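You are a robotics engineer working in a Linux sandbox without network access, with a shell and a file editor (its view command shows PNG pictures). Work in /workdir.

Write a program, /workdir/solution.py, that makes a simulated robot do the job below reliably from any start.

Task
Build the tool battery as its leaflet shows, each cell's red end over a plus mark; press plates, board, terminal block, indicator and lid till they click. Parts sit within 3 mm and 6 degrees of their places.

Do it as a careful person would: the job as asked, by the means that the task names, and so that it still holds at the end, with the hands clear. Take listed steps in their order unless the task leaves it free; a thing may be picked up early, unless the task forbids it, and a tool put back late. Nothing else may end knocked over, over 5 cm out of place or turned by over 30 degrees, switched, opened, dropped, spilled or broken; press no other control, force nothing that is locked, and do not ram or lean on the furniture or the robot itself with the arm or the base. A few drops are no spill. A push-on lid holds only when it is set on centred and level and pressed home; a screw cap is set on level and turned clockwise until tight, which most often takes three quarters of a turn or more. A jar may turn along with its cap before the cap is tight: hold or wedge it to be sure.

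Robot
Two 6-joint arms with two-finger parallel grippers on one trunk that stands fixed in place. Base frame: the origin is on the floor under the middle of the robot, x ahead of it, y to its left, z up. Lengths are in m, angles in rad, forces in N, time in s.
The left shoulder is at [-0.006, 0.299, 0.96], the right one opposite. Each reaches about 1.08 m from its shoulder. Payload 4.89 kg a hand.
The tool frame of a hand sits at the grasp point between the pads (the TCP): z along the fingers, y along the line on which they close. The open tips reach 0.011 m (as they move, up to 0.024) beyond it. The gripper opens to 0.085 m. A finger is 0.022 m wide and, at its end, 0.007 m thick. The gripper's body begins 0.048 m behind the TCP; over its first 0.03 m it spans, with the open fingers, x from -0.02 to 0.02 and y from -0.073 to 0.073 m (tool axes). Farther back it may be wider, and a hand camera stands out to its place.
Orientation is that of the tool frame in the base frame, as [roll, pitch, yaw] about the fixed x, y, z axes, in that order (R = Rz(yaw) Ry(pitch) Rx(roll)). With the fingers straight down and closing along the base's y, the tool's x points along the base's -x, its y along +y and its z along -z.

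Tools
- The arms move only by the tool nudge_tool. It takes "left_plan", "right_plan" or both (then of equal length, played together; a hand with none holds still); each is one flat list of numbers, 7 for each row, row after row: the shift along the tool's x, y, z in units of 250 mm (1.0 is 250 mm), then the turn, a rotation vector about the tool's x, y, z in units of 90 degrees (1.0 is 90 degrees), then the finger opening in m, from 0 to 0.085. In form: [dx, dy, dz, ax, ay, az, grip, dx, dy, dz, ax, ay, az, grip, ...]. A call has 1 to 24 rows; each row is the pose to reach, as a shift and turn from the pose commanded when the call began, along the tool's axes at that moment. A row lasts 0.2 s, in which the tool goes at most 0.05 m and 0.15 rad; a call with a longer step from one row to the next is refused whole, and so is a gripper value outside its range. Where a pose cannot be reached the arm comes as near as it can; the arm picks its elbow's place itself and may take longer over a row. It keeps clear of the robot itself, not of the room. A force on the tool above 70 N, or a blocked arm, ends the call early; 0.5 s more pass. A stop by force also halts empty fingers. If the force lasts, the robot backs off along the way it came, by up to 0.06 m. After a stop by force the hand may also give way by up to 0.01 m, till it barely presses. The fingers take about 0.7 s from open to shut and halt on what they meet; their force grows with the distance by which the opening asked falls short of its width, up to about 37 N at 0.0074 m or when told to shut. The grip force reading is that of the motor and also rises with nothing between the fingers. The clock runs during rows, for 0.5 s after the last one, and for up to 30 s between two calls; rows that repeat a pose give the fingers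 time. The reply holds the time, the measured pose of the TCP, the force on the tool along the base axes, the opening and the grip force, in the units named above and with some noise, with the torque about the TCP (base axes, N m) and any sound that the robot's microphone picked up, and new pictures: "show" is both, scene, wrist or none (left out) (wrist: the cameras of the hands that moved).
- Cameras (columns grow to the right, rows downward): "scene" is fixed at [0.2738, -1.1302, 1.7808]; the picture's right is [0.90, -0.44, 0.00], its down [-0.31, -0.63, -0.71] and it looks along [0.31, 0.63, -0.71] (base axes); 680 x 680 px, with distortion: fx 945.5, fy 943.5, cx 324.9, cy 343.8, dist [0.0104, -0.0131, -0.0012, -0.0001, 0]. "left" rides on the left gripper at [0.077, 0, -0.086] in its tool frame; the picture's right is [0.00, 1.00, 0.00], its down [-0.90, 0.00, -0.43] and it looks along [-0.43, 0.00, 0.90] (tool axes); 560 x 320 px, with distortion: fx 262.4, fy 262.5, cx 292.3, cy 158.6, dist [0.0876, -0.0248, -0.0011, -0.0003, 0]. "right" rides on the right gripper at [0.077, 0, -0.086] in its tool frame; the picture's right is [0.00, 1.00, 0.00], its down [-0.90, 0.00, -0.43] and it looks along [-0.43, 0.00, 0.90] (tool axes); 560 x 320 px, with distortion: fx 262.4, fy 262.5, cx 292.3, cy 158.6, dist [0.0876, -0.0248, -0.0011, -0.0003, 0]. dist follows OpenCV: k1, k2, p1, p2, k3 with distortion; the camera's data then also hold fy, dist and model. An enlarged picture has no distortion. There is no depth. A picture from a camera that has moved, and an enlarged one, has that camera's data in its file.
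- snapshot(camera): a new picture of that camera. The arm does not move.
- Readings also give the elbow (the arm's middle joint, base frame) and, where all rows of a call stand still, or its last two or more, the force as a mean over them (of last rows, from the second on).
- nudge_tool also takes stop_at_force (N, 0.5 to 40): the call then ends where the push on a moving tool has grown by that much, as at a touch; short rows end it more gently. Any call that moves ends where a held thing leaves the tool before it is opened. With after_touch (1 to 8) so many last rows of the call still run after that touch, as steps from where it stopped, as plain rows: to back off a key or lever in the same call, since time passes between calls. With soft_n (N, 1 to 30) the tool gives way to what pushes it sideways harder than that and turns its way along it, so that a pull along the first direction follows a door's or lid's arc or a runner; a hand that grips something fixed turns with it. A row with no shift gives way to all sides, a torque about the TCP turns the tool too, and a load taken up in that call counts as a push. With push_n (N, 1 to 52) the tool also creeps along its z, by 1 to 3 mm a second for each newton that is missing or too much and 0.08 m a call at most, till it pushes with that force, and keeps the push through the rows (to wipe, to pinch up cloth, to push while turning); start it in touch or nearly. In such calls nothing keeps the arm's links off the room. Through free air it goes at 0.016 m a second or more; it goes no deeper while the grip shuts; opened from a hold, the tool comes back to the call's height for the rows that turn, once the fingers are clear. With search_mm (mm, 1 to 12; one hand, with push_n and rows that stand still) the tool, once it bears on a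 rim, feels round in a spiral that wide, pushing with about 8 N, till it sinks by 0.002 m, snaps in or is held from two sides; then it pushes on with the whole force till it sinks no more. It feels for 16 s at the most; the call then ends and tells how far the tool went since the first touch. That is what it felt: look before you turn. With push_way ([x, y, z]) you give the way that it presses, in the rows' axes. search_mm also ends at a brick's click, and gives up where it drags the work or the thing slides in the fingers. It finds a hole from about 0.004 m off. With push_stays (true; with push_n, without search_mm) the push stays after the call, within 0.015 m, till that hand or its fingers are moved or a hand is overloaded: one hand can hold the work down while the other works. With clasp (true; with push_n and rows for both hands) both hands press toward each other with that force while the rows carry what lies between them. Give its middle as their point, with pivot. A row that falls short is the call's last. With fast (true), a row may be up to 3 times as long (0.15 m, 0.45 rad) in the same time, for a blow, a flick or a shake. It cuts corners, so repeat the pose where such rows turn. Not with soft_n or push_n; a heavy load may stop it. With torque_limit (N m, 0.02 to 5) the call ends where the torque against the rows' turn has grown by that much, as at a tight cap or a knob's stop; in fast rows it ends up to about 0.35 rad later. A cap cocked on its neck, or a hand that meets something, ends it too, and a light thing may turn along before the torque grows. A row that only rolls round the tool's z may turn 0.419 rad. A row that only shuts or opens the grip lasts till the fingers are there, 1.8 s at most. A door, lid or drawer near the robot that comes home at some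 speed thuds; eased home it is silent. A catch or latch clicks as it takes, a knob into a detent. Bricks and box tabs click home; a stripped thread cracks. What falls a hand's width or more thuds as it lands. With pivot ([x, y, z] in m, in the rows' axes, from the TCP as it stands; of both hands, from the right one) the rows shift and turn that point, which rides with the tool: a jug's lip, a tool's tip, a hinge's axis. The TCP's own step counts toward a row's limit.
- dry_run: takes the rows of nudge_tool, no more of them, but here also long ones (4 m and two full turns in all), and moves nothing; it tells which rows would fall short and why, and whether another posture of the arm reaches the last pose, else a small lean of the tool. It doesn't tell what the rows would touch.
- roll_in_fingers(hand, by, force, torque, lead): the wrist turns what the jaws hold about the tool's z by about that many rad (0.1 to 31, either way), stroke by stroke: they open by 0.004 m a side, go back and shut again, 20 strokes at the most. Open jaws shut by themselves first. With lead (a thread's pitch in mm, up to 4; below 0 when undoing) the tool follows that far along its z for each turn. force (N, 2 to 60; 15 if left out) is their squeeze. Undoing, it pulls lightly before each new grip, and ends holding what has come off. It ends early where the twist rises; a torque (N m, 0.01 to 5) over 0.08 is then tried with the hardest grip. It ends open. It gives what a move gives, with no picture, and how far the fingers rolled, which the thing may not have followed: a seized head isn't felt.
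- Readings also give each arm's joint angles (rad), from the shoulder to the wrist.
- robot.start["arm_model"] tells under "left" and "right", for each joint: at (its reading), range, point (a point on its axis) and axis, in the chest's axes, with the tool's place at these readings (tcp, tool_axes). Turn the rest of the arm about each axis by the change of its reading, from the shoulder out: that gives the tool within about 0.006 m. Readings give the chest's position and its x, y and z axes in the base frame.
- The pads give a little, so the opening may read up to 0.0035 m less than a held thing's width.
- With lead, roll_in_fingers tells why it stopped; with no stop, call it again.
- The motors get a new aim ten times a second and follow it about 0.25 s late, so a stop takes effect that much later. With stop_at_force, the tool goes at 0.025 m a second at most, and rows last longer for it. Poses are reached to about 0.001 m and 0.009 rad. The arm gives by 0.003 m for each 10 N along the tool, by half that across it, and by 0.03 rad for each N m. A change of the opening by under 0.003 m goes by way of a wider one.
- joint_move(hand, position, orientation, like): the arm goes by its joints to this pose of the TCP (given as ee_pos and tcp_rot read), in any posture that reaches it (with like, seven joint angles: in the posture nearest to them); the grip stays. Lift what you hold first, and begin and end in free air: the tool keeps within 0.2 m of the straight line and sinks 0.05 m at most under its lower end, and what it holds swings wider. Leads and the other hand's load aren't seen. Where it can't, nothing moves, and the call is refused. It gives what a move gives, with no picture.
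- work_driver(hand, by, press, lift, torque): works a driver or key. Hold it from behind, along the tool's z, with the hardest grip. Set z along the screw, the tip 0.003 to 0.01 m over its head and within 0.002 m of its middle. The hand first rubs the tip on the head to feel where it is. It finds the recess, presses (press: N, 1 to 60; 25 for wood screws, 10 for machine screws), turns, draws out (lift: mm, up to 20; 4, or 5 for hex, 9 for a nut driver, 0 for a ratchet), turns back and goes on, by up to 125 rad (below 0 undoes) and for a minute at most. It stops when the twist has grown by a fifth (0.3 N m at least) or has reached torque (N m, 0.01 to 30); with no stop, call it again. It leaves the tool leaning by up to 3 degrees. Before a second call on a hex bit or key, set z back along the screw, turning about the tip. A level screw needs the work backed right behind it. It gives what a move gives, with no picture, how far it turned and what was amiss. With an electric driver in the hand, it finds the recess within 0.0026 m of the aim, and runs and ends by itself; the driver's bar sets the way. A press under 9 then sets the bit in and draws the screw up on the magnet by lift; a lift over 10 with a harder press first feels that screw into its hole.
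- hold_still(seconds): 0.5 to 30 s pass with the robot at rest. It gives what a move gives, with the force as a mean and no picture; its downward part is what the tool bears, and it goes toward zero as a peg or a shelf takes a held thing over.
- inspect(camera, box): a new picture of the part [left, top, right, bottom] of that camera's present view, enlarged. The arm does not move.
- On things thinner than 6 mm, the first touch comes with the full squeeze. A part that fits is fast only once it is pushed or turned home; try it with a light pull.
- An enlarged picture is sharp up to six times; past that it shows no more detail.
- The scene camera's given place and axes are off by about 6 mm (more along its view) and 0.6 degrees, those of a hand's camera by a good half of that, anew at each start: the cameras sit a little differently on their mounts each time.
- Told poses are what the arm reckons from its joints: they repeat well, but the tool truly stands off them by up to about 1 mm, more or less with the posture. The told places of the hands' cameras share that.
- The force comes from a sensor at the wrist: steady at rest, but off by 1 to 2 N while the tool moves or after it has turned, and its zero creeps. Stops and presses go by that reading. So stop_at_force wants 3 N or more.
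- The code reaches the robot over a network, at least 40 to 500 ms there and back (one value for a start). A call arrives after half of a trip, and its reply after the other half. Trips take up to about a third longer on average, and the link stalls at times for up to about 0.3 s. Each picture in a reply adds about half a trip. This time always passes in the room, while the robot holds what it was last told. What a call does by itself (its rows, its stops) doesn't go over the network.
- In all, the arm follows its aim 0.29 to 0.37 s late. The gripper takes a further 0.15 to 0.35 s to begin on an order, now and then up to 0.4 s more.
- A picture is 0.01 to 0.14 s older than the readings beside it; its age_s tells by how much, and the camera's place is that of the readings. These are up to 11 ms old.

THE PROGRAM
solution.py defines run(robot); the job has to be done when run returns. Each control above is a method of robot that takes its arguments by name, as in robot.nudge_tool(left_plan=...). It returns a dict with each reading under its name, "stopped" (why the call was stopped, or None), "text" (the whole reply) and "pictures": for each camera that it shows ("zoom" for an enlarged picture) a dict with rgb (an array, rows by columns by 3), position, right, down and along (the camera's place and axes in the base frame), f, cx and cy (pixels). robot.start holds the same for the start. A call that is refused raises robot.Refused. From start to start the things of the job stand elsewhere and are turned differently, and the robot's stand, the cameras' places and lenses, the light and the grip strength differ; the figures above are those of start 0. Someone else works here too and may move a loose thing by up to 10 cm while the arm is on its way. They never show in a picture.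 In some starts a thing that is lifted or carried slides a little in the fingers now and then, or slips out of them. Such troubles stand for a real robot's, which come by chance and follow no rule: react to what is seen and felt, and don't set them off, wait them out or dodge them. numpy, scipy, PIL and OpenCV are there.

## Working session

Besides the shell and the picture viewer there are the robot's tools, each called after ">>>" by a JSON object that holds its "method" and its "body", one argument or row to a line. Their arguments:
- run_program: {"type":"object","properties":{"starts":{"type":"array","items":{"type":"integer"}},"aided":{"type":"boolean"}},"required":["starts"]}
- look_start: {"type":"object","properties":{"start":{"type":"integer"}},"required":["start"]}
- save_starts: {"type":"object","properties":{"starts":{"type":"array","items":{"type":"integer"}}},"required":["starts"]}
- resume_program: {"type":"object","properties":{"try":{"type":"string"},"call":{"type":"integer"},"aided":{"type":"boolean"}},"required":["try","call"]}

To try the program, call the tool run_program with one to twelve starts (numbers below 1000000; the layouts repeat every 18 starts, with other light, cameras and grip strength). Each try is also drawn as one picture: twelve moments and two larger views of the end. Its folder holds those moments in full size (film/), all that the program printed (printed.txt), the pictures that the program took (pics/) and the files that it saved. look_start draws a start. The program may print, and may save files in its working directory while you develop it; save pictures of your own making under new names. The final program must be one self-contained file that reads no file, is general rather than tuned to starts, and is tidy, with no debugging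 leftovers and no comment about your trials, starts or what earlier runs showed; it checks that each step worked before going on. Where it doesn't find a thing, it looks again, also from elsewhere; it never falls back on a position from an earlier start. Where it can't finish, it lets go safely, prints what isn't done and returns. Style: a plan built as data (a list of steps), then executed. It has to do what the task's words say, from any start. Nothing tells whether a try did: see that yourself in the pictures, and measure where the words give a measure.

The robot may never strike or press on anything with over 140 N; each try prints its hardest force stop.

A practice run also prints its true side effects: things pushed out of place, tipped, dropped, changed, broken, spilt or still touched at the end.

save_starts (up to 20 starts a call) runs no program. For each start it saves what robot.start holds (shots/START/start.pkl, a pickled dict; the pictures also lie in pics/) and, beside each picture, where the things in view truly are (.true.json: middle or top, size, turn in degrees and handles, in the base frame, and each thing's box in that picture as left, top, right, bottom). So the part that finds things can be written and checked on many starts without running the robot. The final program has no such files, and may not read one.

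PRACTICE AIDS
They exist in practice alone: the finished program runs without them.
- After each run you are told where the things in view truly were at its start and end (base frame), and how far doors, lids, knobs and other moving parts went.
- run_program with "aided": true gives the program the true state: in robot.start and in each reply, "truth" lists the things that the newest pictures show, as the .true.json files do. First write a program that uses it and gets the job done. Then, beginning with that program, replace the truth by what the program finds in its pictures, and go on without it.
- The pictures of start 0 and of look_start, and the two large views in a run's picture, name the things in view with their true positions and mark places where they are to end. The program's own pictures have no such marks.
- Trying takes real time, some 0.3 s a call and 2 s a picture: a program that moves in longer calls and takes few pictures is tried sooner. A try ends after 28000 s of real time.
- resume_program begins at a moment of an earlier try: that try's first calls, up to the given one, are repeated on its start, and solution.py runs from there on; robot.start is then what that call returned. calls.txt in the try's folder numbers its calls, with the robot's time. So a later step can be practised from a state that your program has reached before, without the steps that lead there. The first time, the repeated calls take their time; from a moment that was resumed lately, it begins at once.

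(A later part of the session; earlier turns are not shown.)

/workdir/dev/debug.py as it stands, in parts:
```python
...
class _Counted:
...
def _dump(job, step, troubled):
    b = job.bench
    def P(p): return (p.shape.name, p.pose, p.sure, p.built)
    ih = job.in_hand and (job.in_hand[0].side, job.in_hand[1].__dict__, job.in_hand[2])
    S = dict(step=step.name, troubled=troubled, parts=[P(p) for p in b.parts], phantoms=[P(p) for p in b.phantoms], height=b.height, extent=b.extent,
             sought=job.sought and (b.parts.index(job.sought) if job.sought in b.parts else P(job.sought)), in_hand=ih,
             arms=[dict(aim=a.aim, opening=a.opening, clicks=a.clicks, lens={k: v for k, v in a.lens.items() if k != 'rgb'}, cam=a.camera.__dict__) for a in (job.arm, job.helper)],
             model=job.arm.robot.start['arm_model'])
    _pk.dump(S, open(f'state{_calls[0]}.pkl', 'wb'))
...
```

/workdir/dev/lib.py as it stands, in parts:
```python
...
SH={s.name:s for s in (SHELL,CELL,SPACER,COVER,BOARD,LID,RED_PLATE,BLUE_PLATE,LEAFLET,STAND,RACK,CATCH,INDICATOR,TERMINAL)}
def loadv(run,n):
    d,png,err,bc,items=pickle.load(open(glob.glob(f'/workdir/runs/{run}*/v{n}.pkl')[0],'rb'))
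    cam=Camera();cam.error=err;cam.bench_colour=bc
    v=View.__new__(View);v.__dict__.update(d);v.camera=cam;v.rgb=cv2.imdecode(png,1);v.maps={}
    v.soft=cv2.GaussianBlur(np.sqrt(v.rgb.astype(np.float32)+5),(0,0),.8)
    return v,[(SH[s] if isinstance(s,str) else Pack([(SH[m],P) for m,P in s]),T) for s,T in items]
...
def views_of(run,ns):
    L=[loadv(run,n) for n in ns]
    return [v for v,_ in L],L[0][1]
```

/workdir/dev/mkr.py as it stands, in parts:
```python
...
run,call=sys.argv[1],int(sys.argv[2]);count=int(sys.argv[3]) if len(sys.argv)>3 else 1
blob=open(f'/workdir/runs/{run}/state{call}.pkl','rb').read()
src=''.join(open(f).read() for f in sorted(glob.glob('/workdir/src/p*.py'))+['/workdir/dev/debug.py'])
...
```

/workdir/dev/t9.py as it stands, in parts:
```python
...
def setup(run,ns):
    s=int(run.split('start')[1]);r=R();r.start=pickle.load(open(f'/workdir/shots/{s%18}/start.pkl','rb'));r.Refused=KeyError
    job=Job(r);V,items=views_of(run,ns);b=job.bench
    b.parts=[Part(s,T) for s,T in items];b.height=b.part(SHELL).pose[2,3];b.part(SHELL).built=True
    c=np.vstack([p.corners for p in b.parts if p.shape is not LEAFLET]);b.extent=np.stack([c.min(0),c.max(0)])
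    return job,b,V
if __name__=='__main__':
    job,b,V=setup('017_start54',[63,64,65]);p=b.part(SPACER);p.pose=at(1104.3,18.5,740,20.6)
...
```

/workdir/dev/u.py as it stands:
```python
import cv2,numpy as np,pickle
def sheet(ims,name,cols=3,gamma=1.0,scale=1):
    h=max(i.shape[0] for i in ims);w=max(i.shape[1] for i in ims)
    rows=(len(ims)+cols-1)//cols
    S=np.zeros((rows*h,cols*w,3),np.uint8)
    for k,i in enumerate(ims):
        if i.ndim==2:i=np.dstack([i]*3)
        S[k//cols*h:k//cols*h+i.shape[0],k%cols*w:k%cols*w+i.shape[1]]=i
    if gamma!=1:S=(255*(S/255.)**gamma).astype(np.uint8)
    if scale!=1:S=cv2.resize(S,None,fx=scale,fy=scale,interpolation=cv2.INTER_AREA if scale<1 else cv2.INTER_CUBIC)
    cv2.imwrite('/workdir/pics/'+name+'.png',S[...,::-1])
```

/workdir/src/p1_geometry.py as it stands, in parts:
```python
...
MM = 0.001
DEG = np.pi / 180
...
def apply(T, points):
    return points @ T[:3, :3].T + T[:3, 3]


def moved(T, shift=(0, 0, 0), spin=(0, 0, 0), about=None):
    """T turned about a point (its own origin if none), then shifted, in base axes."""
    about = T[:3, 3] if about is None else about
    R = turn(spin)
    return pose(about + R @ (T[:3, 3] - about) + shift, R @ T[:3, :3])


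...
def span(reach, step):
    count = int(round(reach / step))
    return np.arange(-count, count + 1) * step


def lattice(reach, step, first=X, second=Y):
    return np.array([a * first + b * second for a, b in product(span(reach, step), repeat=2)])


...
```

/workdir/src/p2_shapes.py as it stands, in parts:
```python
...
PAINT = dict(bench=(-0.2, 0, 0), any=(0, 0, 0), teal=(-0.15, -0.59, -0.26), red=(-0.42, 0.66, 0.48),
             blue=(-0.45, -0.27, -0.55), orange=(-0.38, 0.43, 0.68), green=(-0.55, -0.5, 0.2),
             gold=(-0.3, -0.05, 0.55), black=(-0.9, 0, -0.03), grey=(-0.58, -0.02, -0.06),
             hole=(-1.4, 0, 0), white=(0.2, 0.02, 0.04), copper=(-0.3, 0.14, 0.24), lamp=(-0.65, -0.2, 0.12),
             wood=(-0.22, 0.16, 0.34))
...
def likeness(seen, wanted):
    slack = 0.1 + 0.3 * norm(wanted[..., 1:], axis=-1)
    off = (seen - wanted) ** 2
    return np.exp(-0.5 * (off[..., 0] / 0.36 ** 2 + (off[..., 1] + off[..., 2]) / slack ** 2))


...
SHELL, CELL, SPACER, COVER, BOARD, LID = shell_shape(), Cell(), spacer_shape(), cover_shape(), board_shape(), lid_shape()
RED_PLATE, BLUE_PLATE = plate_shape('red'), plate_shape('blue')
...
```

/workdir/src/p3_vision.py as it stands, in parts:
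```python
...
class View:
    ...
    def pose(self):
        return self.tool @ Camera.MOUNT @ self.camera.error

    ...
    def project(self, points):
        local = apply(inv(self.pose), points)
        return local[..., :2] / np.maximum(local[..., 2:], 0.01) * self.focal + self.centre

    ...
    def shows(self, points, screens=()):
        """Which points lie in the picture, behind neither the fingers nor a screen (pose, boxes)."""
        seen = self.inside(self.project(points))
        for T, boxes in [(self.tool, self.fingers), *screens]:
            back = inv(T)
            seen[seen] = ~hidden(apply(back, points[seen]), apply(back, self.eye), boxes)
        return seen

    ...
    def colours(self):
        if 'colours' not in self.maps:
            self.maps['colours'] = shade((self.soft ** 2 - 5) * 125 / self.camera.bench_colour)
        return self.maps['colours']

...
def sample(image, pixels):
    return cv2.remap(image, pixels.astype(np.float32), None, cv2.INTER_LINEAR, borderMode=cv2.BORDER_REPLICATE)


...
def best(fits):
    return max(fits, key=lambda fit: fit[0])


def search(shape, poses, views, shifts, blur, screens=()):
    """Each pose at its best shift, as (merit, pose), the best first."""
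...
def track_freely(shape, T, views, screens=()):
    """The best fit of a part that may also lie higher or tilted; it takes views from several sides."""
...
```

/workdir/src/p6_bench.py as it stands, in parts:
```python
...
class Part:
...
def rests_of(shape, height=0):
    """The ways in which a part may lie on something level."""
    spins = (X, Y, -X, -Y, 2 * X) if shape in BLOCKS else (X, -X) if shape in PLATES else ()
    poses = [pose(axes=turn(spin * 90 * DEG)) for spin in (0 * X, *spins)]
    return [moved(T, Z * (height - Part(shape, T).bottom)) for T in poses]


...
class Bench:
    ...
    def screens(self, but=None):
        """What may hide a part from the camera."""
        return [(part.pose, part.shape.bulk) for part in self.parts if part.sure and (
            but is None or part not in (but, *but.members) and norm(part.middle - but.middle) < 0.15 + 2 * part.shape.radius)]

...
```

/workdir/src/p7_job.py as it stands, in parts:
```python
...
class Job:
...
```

View /workdir/pics/sv.png

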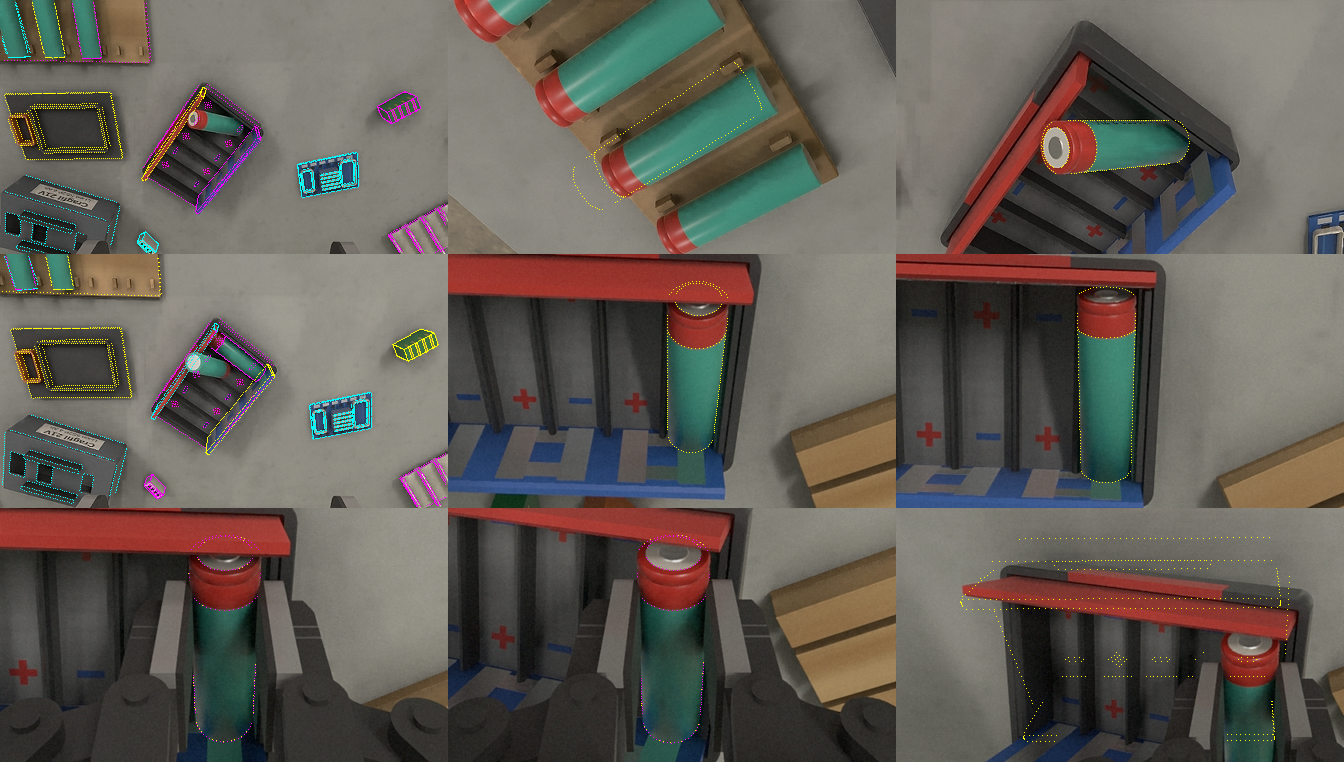

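```bash
cd /workdir/dev; cat > t10.py <<'E'
from lib import *
import re
class R: pass
def state(run,call):
    S=pickle.load(open(f'/workdir/runs/{run}/state{call}.pkl','rb'))
    s=int(run.split('start')[1]);r=R();r.start=pickle.load(open(f'/workdir/shots/{s%18}/start.pkl','rb'));r.Refused=KeyError;r.start['arm_model']=S['model']
    job=Job(r);b=job.bench;P=lambda p:Part(SH[p[0]],*p[1:])
    b.parts,b.phantoms,b.height,b.extent=[P(p) for p in S['parts']],[],S['height'],S['extent']
    job.sought=b.parts[S['sought']] if isinstance(S['sought'],int) else S['sought'] and P(S['sought'])
    return job,b,S
def after(run,call,kind):
    L=open(f'/workdir/runs/{run}/log.txt').read();L=L[re.search(f'call{call}\\b',L).end():]
    return views_of(run,[int(n) for n in re.findall(f'^{kind} v(\\d+)',L,re.M)[:3]])
def blobs(shape,views,bench,centre):
    step=3*MM;size=min(np.sort(shape.size)[1]/2.2,shape.radius/3)
    grid=np.stack(np.meshgrid(centre[0]+span(.15,step),centre[1]+span(.15,step),bench.height+np.arange(2*MM,.09,step),indexing='ij'),-1);G=grid.reshape(-1,3)
    least,count=np.ones(len(G)),np.zeros(len(G))
    A=[sample(likeness(v.colours(),np.array(PAINT[shape.key])).astype(np.float32),v.project(grid.reshape(len(grid),-1,3))).ravel() for v in views]
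    some=np.sum(A,0)>.6
    for v,a in zip(views,A):
        seen=some.copy();seen[some]=v.shows(G[some],bench.screens())
        least[seen]=np.minimum(least,a)[seen];count+=seen
    from scipy import ndimage as N
    heat=N.gaussian_filter((least*(count>1)).reshape(grid.shape[:3]),size/step,mode='constant')
    pk=(heat==N.maximum_filter(heat,5))&(heat>.2*heat.max())
    o=np.argsort(-heat[pk]);return grid[pk][o],heat[pk][o]
def find_tilted(shape,rest,spot,views,screens):
    step=np.clip(shape.radius/9,2*MM,5*MM);T=moved(rest,spot-apply(rest,shape.middle))
    tilts=[Y*a for a in span(66,22)] if shape is CELL else lattice(40,20)
    poses=[moved(moved(T,spin=t*DEG,about=spot),spin=Z*a*DEG,about=spot) for t in tilts for a in range(0,360,15)]
    rough=search(shape,poses,views,np.array(list(product(span(3*step,step),repeat=3))),step*.7,screens)
    return [track_freely(shape,T,views,screens) for _,T in rough[:4]],[round(s,2) for s,_ in rough[:4]]
def d(T,sh): return (apply(T,sh.middle)*1e3).round(0).tolist(),T[2,:3].round(2).tolist()
if __name__=='__main__':
  for run,call,sh in (('021_start68',383,CELL),('021_start68',460,CELL),('021_start70',448,CELL),('021_start68',44,RED_PLATE),('021_start70',45,RED_PLATE)):
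    job,b,S=state(run,call);b.parts.remove(job.sought);V,_=after(run,call,'hunt');t=time.time()
    c=S['arms'][0]['aim'][:3,3];sp,h=blobs(sh,V,b,c);print(run,call,(sp[:4]*1e3).round().tolist(),h[:4].round(2),'%.0fs'%(time.time()-t))
    F,r=find_tilted(sh,rests_of(sh)[-1],sp[0],V,b.screens(Part(sh,pose(sp[0]))));print('   ',r,[round(s,2) for s,T in F],d(best(F)[1],sh),'%.0fs'%(time.time()-t))
E
python3 t10.py 2>&1 | sed 's/np.float64//g'
```

```text
021_start68 383 [[689.0, -417.0, 772.0], [695.0, -432.0, 820.0], [779.0, -300.0, 775.0], [692.0, -408.0, 814.0]] [0.36 0.3  0.28 0.21] 0s
    [(0.77), (0.72), (0.67), (0.65)] [(0.8), (0.79), (0.8), (0.53)] ([684.0, -425.0, 755.0], [-0.01, 0.0, 1.0]) 5s
021_start68 460 [[704.0, -450.0, 772.0], [704.0, -432.0, 820.0], [776.0, -322.0, 802.0], [779.0, -298.0, 766.0]] [0.35 0.3  0.3  0.21] 0s
    [(0.66), (0.65), (0.63), (0.63)] [(0.56), (0.0), (0.85), (0.62)] ([683.0, -462.0, 755.0], [-0.06, 0.0, 1.0]) 5s
021_start70 448 [[797.0, -169.0, 769.0], [701.0, -61.0, 820.0], [701.0, -46.0, 769.0], [704.0, -31.0, 820.0]] [0.31 0.26 0.26 0.18] 0s
    [(0.67), (0.64), (0.57), (0.56)] [(0.65), (0.65), (0.54), (0.65)] ([802.0, -170.0, 763.0], [0.31, 0.0, 0.95]) 8s
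021_start68 44 [[763.0, 3.0, 769.0], [634.0, -39.0, 811.0]] [0.11 0.02] 0s
    [(0.55), (0.54), (0.54), (0.54)] [(0.49), (0.49), (0.62), (0.49)] ([758.0, -2.0, 750.0], [-0.02, -1.0, 0.01]) 14s
021_start70 45 [[840.0, -89.0, 778.0], [786.0, -140.0, 763.0]] [0.14 0.09] 0s
    [(0.47), (0.47), (0.46), (0.46)] [(0.4), (0.31), (0.47), (0.44)] ([833.0, -77.0, 762.0], [-0.69, -0.5, 0.52]) 16s
```

```bash
cd /workdir/dev; cat > t11.py <<'E'
from lib import *
import re
def rect(v,T,z,hx,hy,s=10):
    xs,ys=np.arange(-hx,hx,1/s),np.arange(-hy,hy,1/s)
    G=np.stack([*np.meshgrid(xs,ys),np.full((len(ys),len(xs)),z)],-1)*MM
    return cv2.remap(v.rgb,v.project(apply(T,G)).astype(np.float32),None,cv2.INTER_CUBIC)
if __name__=='__main__':
  ims=[]
  for r in ('017_start60','017_start64','017_start66','017_start57'):
    L=open(f'/workdir/runs/{r}/log.txt').read()
    for n in (re.findall(r' see catch .* v(\d+)\n gap',L)[-1],re.findall(r' got .* v(\d+)',L[L.index('== catch'):])[0]):
        v,it=loadv(r,n);im=rect(v,it[0][1],25,8,15,9).astype(float);m=np.median(im[20:-20,20:-20],(0,1));ims.append(np.clip((im-m)*2.5+m,0,255).astype(np.uint8))
  sheet(ims,'sv',8)
E
python3 t11.py
```

```text
(no output)
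```

View /workdir/pics/sv.png

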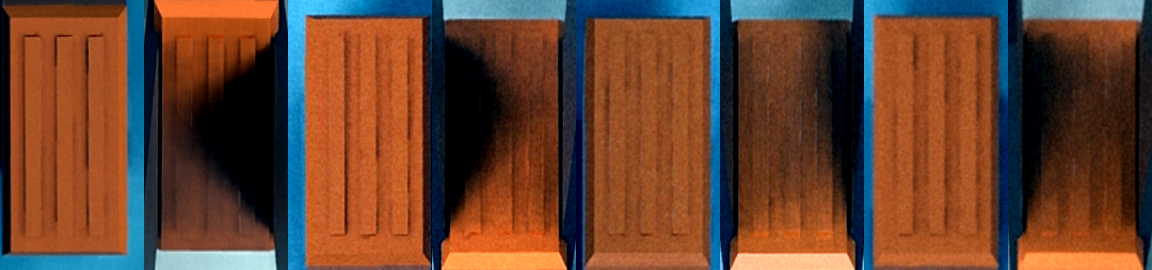

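```bash
cd /workdir && wc -l src/*.py dev/debug.py && cat mk.sh && cat src/p1*.py src/p2*.py
```

```text
  120 src/p1_geometry.py
  260 src/p2_shapes.py
  320 src/p3_vision.py
  159 src/p4_arm.py
  102 src/p5_plan.py
  331 src/p6_bench.py
  472 src/p7_job.py
   47 dev/debug.py
 1811 total
cd /workdir; cat src/p*.py dev/debug.py > solution.py; python3 -m py_compile solution.py
"""Builds the tool battery of the leaflet.

The parts are found by fitting their shapes to the pictures of a hand camera,
which is first calibrated on the pack shell. PLAN lists the steps. Each one
picks a part, measures it in the fingers against its seat, sets it in under a
force limit, presses it home where it has to click, and checks the result.
"""
from contextlib import suppress
from dataclasses import dataclass, replace
from functools import cached_property, lru_cache
from itertools import islice, product

import cv2
import numpy as np
from numpy.linalg import inv, norm
from scipy.spatial.transform import Rotation

MM = 0.001
DEG = np.pi / 180
BENCH = 0.74
AREA = (0.52, 1.16, -0.82, 0.26)
X, Y, Z = np.eye(3)


# ---------------------------------------------------------------- geometry

def unit(v):
    v = np.asarray(v, float)
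    return v / np.maximum(norm(v, axis=-1, keepdims=True), 1e-12)


def pose(position=(0, 0, 0), axes=np.eye(3)):
    T = np.eye(4)
    T[:3, :3], T[:3, 3] = axes, position
    return T


def turn(vector):
    return cv2.Rodrigues(np.asarray(vector, float))[0]


def turn_of(axes):
    return Rotation.from_matrix(axes).as_rotvec()


def at(x, y, z, yaw=0):
    """A level pose from millimetres and degrees."""
    return pose(np.array([x, y, z]) * MM, turn(Z * yaw * DEG))


def apply(T, points):
    return points @ T[:3, :3].T + T[:3, 3]


def moved(T, shift=(0, 0, 0), spin=(0, 0, 0), about=None):
    """T turned about a point (its own origin if none), then shifted, in base axes."""
    about = T[:3, 3] if about is None else about
    R = turn(spin)
    return pose(about + R @ (T[:3, 3] - about) + shift, R @ T[:3, :3])


def angle(a, b):
    return np.arctan2(norm(np.cross(a, b)), a @ b)


def swing(a, b):
    """The shortest turn that takes direction a to direction b."""
    return unit(np.cross(a, b)) * angle(a, b)


def span(reach, step):
    count = int(round(reach / step))
    return np.arange(-count, count + 1) * step


def lattice(reach, step, first=X, second=Y):
    return np.array([a * first + b * second for a, b in product(span(reach, step), repeat=2)])


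def ray_hits(start, way, boxes):
    """Where each ray enters and leaves each box, in lengths of its way."""
    way = np.where(abs(way) < 1e-9, 1e-9, way).astype(np.float32)
    start = np.broadcast_to(start, way.shape).astype(np.float32)
    enter, leave = -np.inf, np.inf
    for k in range(3):
        a, b = ((boxes[:, k, end].astype(np.float32) - start[:, k, None]) / way[:, k, None] for end in (0, 1))
        enter, leave = np.maximum(enter, np.minimum(a, b)), np.minimum(leave, np.maximum(a, b))
    return enter, leave


def hidden(points, eye, boxes):
    enter, leave = ray_hits(points, eye - points, boxes)
    return ((enter < leave) & (leave > 0) & (enter < 1)).any(1)


def box_array(boxes):
    return np.array([box[:6] for box in boxes], float).reshape(-1, 3, 2) * MM


def grown(boxes, by):
    return boxes + np.array([-by, by])


def box_distance(points, boxes):
    """The least distance between some points and some boxes, up to 3 cm; below zero inside."""
    near = 0.03
    points = points[((points > boxes[:, :, 0].min(0) - near) & (points < boxes[:, :, 1].max(0) + near)).all(1)]
    out = np.maximum(boxes[None, :, :, 0] - points[:, None], points[:, None] - boxes[None, :, :, 1])
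    return (norm(np.maximum(out, 0), axis=2) + np.minimum(out.max(2), 0)).min(initial=near)


def box_points(boxes, step):
    """Points on the faces of boxes."""
    points = []
    for box in boxes:
        grid = np.array(list(product(*(np.linspace(a, b, int((b - a) / step) + 2) for a, b in box))))
        points.append(grid[(np.isclose(grid, box[:, 0]) | np.isclose(grid, box[:, 1])).any(1)])
    return np.vstack(points)


# ---------------------------------------------------------------- the parts' shapes, in millimetres

# Paints as shade() gives them; "any" is a face whose colour tells nothing.
PAINT = dict(bench=(-0.2, 0, 0), any=(0, 0, 0), teal=(-0.15, -0.59, -0.26), red=(-0.42, 0.66, 0.48),
             blue=(-0.45, -0.27, -0.55), orange=(-0.38, 0.43, 0.68), green=(-0.55, -0.5, 0.2),
             gold=(-0.3, -0.05, 0.55), black=(-0.9, 0, -0.03), grey=(-0.58, -0.02, -0.06),
             hole=(-1.4, 0, 0), white=(0.2, 0.02, 0.04), copper=(-0.3, 0.14, 0.24), lamp=(-0.65, -0.2, 0.12),
             wood=(-0.22, 0.16, 0.34))


def shade(rgb):
    """Colours as brightness and two tints, all relative to the bench."""
    r, g, b = np.moveaxis(np.log((np.asarray(rgb, np.float32) + 8) / 133), -1, 0)
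    return np.stack([(r + g + b) / 3, (r - g) * 0.707, (r + g - 2 * b) * 0.408], -1)


def likeness(seen, wanted):
    slack = 0.1 + 0.3 * norm(wanted[..., 1:], axis=-1)
    off = (seen - wanted) ** 2
    return np.exp(-0.5 * (off[..., 0] / 0.36 ** 2 + (off[..., 1] + off[..., 2]) / slack ** 2))


def frame(x0, x1, y0, y1, z, trim=0):
    return [((x0 + trim, y, z), (x1 - trim, y, z)) for y in (y0, y1)] + \
           [((x, y0 + trim, z), (x, y1 - trim, z)) for x in (x0, x1)]


def posts(x0, x1, y0, y1, z0, z1):
    return [((x, y, z0), (x, y, z1)) for x in (x0, x1) for y in (y0, y1)]


def patch(x, y, half_x, half_y):
    return x - half_x, x + half_x, y - half_y, y + half_y


def walls(x, outer, inner, z0, z1, paint):
    (a, b), (c, d) = outer, inner
    return [(x - a, x - c, -b, b, z0, z1, paint), (x + c, x + a, -b, b, z0, z1, paint),
            (x - a, x + a, -b, -d, z0, z1, paint), (x - a, x + a, d, b, z0, z1, paint)]


def socket_lines(x, outer, inner, floor, lip, top):
    return (frame(*patch(x, 0, *outer), top, 3) + frame(*patch(x, 0, *outer), floor, 3)
            + frame(*patch(x, 0, *inner), floor, 1) + frame(*patch(x, 0, *inner), lip, 1))


class Shape:
    """Painted boxes for colour and bulk, and lines where a picture shows edges."""

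    def __init__(self, name, key, boxes, lines, two_way=False):
        self.name, self.key, self.two_way = name, key, two_way
        self.boxes = box_array(boxes)
        self.paints = np.array([list(PAINT).index(box[6]) for box in boxes])
        self.solids = grown(self.boxes[np.ptp(self.boxes, axis=2).min(1) > 0.9 * MM], -0.3 * MM)
        self.bulk = self.solids
        self.bounds = np.stack([self.boxes[:, :, 0].min(0), self.boxes[:, :, 1].max(0)], 1)[None]
        self.middle, self.size = self.bounds[0].mean(1), np.ptp(self.bounds[0], axis=1)
        self.radius = norm(self.size) / 2
        self.corners = np.array(list(product(*self.bounds[0])))
        points, ways = [], []
        for a, b in np.array(lines, float) * MM:
            count = max(1, int(norm(b - a) / np.clip(self.radius / 30, MM, 8 * MM)))
            points += [a + (b - a) * (k + 0.5) / count for k in range(count)]
            ways += [unit(b - a)] * count
        self.points, self.ways = np.array(points), np.array(ways)

    @cached_property
    def skin(self):
        return box_points(self.solids, 7 * MM)

    def outline(self, eye):
        """The edge points seen from an eye, and the edges' directions there."""
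        seen = ~hidden(self.points, eye, self.solids)
        return self.points[seen], self.ways[seen]

    def spots(self, eye, count):
        """Points over and just round the part as an eye sees it, and their paints."""
        halo = grown(self.bounds, 4 * MM)
        aims = halo[0, :, 0] + np.ptp(halo[0], axis=1) * (np.arange(count)[:, None] * [0.81917, 0.67104, 0.5497] % 1)
        enter, leave = ray_hits(eye, aims - eye, self.boxes)
        enter = np.where(enter < leave, enter, np.inf)
        hit = np.isfinite(enter.min(1))
        depth = np.where(hit, enter.min(1), 1)
        return eye + (aims - eye) * depth[:, None], np.where(hit, self.paints[enter.argmin(1)], 0)


class Cell(Shape):
    """A cylinder along x, with its red end at +x."""

    def __init__(self):
        cuts = ((8.7, 3.5), (6.7, 6.7), (3.5, 8.7))
        boxes = [(x0, x1, -a, a, -b, b, paint) for a, b in cuts
                 for x0, x1, paint in ((-32.5, 21.7, 'teal'), (21.7, 32.5, 'red'))]
        super().__init__('cell', 'teal', boxes, [((-30, 0, 0), (27, 0, 0))])

    def outline(self, eye):
        radius = 9.1 * MM
        facing = np.arctan2(eye[2], eye[1])
        limb = np.arccos(min(1, radius / norm(eye[1:])))
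        points = [self.points + radius * np.array([0, np.cos(a), np.sin(a)]) for a in (facing - limb, facing + limb)]
        arc = facing + np.linspace(-0.85, 0.85, 21) * limb
        out = np.stack([0 * arc, np.cos(arc), np.sin(arc)], 1)
        points.append(21.7 * MM * X + radius * out)
        for end, length, rounding in ((-1, 32.5 * MM, 0.7 * MM), (1, 32 * MM, 1.3 * MM)):
            beyond = eye[0] * end - length
            side = -1 if beyond > 0 else 1
            rim = end * (length - rounding) * X + side * (radius - rounding) * out
            graze = unit(np.cross(np.cross(X, out), eye - rim))
            graze *= np.sign((graze * (end * X + side * out)).sum(1))[:, None]
            points.append(rim + rounding * graze)
            if beyond > 0.3 * norm(eye):
                points += [end * 32.4 * MM * X + half * 6.95 * MM * out for half in (-1, 1)]
        return np.vstack(points), np.vstack([self.ways] * 2 + [np.cross(X, out)] * (len(points) - 2))


class Pack(Shape):
    """The parts that are built in so far, each with its pose on the shell."""

    def __init__(self, members):
        self.members = members
        boxes = [(*np.sort(np.round(T[:3, :3]) @ box + T[:3, 3:]).ravel() / MM, list(PAINT)[paint])
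                 for shape, T in members for box, paint in zip(shape.boxes, shape.paints)]
        super().__init__('pack', 'black', boxes, frame(-61, 61, -42, 42, 0))

    def outline(self, eye):
        outlines = [shape.outline(apply(inv(T), eye)) for shape, T in self.members]
        points = np.vstack([apply(T, own) for (_, T), (own, _) in zip(self.members, outlines)])
        ways = np.vstack([own @ T[:3, :3].T for (_, T), (_, own) in zip(self.members, outlines)])
        owner = np.repeat(range(len(outlines)), [len(own) for own, _ in outlines])
        seen = np.ones(len(points), bool)
        for k, (shape, T) in reversed(list(enumerate(self.members))):
            others, back = seen & (owner != k), inv(T)
            seen[others] = ~hidden(apply(back, points[others]), apply(back, eye), shape.solids)
        return points[seen], ways[seen]


def shell_shape():
    boxes = walls(0, (61, 42), (57, 38.2), 0, 22, 'black') + [(-57, 57, -38, 38, 0, 3.5, 'grey')]
    boxes += [(*patch(x, 0, 1.5, 32.5), 3.5, 22 if abs(x) > 50 else 13.5, 'black') for x in range(-55, 56, 22)]
    lines = frame(-61, 61, -42, 42, 22, 6) + frame(-61, 61, -42, 42, 0, 6)
    for side, paint in ((-1, 'red'), (1, 'blue')):
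        band = patch(0, side * 40.43, 30.15, 1.8)
        boxes.append((*band, 12, 22.45, paint))
        lines += frame(*band, 22.45)
        for slot in range(-2, 3):
            bar, stem = patch(22 * slot, 22 * side, 4.5, 1.28), patch(22 * slot, 22 * side, 1.28, 4.5)
            plus = (slot % 2 == 0) == (side < 0)
            for mark in (bar, stem) if plus else (bar,):
                boxes.append((*mark, 3.5, 3.9, 'red' if plus else 'blue'))
                lines += frame(*mark, 3.9)
    return Shape('shell', 'black', boxes, lines)


def plate_shape(paint):
    """The copper strips are on the +y face."""
    body = (-56, 56, -2, 2)
    boxes = [(*body, 0, 39, paint), (-48, 48, 2, 2.1, 4, 35, 'any')]
    boxes += [(x - 4.5, x + 4.5, 2, 2.2, 4, 35, 'copper') for x in range(-44, 45, 22)]
    ends = [((x, y, z), (x, y + 0.25, z)) for x in (-56, 56) for y in np.arange(-1, 1, 0.25) for z in (0.3, 38.7)]
    return Shape(paint + ' plate', paint, boxes, frame(*body, 38.7) + frame(*body, 0.3) + posts(*body, 1, 38) + ends)


def spacer_shape():
    boxes = [(-56.5, 56.5, -32.5, 32.5, 4.7, 7.1, 'white')]
    boxes += [(*patch(x, 0, 3.5, 32.5), 0, 4.7, 'white') for x in range(-33, 34, 22)]
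    lines = frame(-56.5, 56.5, -32.5, 32.5, 4.7) + frame(-56.5, 56.5, -32.5, 32.5, 7.1)[:2]
    for x in range(-55, 56, 22):
        rib = patch(x, 0, 1.5, 32.5)
        boxes += [(*rib, 7.1, 15, 'white'), (*patch(x, 0, 0.7, 32.5), 15, 16.8, 'white')]
        lines += frame(*rib, 7.1)[2:] + frame(*rib, 15)[2:] + posts(*rib, 8, 15) + frame(*rib, 16)[:2]
    return Shape('spacer', 'white', boxes, lines, two_way=True)


def cover_shape():
    sheet = (-56.4, 56.4, -37.3, 37.3)
    boxes = [(*sheet, 5.6, 8, 'black'), (-37, 37, -32.5, 32.5, 0, 5.6, 'black')]
    lines = frame(*sheet, 8) + frame(*sheet, 5.6)
    for x, outer, inner, paint in ((-7, (38, 26), (35.4, 23.5), 'black'), (45, (9.9, 16.85), (7.3, 14.3), 'orange')):
        boxes += walls(x, outer, inner, 8, 16.4, paint)
        lines += socket_lines(x, outer, inner, 8, 15.6, 17)
    return Shape('cover', 'black', boxes, lines)


def board_shape():
    boxes = [(-35, 35, -23, 23, 0, 2, 'blue'), (-12.7, 8.7, -11, 11, 2, 9, 'white')]
    lines = frame(-35, 35, -23, 23, 2) + frame(-35, 35, -23, 23, 0)
    for x, outer, inner in ((22, (9.1, 17.15), (7.3, 15.3)), (-26, (7.15, 15.15), (5.35, 13.3))):
        boxes += walls(x, outer, inner, 2, 6, 'white')
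        lines += socket_lines(x, outer, inner, 2, 5.4, 6.4)
    for y in range(-10, 11, 5):
        boxes.append((*patch(-1.7, y, 10.6, 1.05), 9, 14.8, 'white'))
        lines += frame(*patch(-1.7, y, 10.6, 1.05), 14.8)
    return Shape('board', 'blue', boxes, lines)


def block_shape(name, paint, half, shoulder, top, marks, mark_paint):
    body = patch(0, 0, *half)
    boxes = [(*body, 0, shoulder, paint), (*patch(0, 0, half[0] - 0.8, half[1] - 0.8), 0, top - 0.1, paint)]
    lines = frame(*body, shoulder) + frame(*body, 0.8) + posts(*body, 1, shoulder - 1)
    for mark in marks:
        boxes.append((*mark, top - 0.1, top, mark_paint))
        lines += frame(*mark, top)
    return Shape(name, paint, boxes, lines, two_way=True)


def lid_shape():
    boxes = [(-61, 61, -42, 42, 0, 41, 'grey'), (-60, 60, -41, 41, 40, 42.8, 'grey')]
    lines = frame(-61, 61, -41.9, 41.9, 41, 4) + frame(-61, 61, -41.9, 41.9, 0, 4)
    for hole in (patch(-33, 0, 6.25, 14.25), patch(15, 0, 8.25, 16.2), patch(45, 0, 8.35, 15.4)):
        boxes.append((*hole, 42.8, 42.9, 'hole'))
        lines += frame(*hole, 42.8)
    for y in (-22.2, 22.2):
        rail = patch(5, y, 29.5, 2.7)
        boxes.append((*rail, 42.8, 53, 'black'))
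        lines += frame(*rail, 42.8) + frame(*rail, 53)
    return Shape('lid', 'grey', boxes, lines)


def leaflet_shape():
    """The bottom row of the leaflet, from the middle of its foot; it is sought by its second picture."""
    last = (76, 177, 11, 77)
    pictures = ((-178, -124, 30, 66), (-62, 10, 22, 74), last)
    boxes = [(-210, 210, 0, 92, -2, 0, 'white')] + [(*picture, 0, 0.1, 'black') for picture in pictures]
    lines = frame(*last, 0.1) + frame(-201, 201, 7, 92, 0) + frame(-210, 210, 0, 92, 0) + frame(-101, 50, 7, 92, 0)[2:]
    shape = Shape('leaflet', 'black', boxes, lines)
    shape.middle, shape.bulk = np.array([-26, 48, 0]) * MM, box_array([(-212, 212, -5, 300, -25, 1)])
    return shape


def stand_shape():
    """The plates' stand; its slots lie 20 mm to either side."""
    boxes, lines = [(-46, 46, -40.5, 40.5, 0, 5, 'any')], frame(-46, 46, -40.5, 40.5, 0)
    for block in ((-46, 46, -40.5, -22.4), (-46, 46, -17.6, 17.6), (-46, 46, 22.4, 40.5)):
        boxes.append((*block, 5, 16, 'wood'))
        lines += frame(*block, 16)
    return Shape('plate stand', 'wood', boxes, lines, two_way=True)


def rack_shape():
    boxes, lines = [(-37, 37, -91, 91, 0, 6, 'wood')], frame(-37, 37, -91, 91, 6) + frame(-37, 37, -91, 91, 0)
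    for x, place, y in product((-26, 26), range(-72, 73, 36), (-11, 11)):
        boxes.append((*patch(x, place + y, 4, 2), 6, 13, 'wood'))
    return Shape('cell rack', 'wood', boxes, lines, two_way=True)


SHELL, CELL, SPACER, COVER, BOARD, LID = shell_shape(), Cell(), spacer_shape(), cover_shape(), board_shape(), lid_shape()
RED_PLATE, BLUE_PLATE = plate_shape('red'), plate_shape('blue')
LEAFLET, STAND, RACK = leaflet_shape(), stand_shape(), rack_shape()
CATCH = block_shape('catch', 'orange', (7, 14), 23.3, 25, [patch(0, 0, 6.1, 13.1)], 'orange')
INDICATOR = block_shape('indicator', 'white', (5, 13), 18.3, 19.2,
                        [patch(0, y, 2.55, 1.9) for y in (-8.4, -2.8, 2.8, 8.4)], 'lamp')
TERMINAL = block_shape('terminal block', 'green', (7, 15), 25.2, 26.2,
                       [patch(0, y, 7, 1) for y in (-10.2, -3.4, 3.4, 10.2)], 'gold')
# Poses, relative to the true one, in which a part looks nearly the same.
LOOKALIKES = {SPACER: (at(-22, 0, 0), at(22, 0, 0)), COVER: (at(0, 0, 0, 180), at(-14, 0, 0, 180)),
              BOARD: (at(-2, 0, 0, 180),), LID: (at(0, 0, 0, 180), at(10, 0, 0, 180))}
LEAFLET_REST = pose([0, 0, 5 * MM], turn(X * 60 * DEG))
STAND_HEIGHT, RACK_HEIGHT = 5 * MM, 15 * MM
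```

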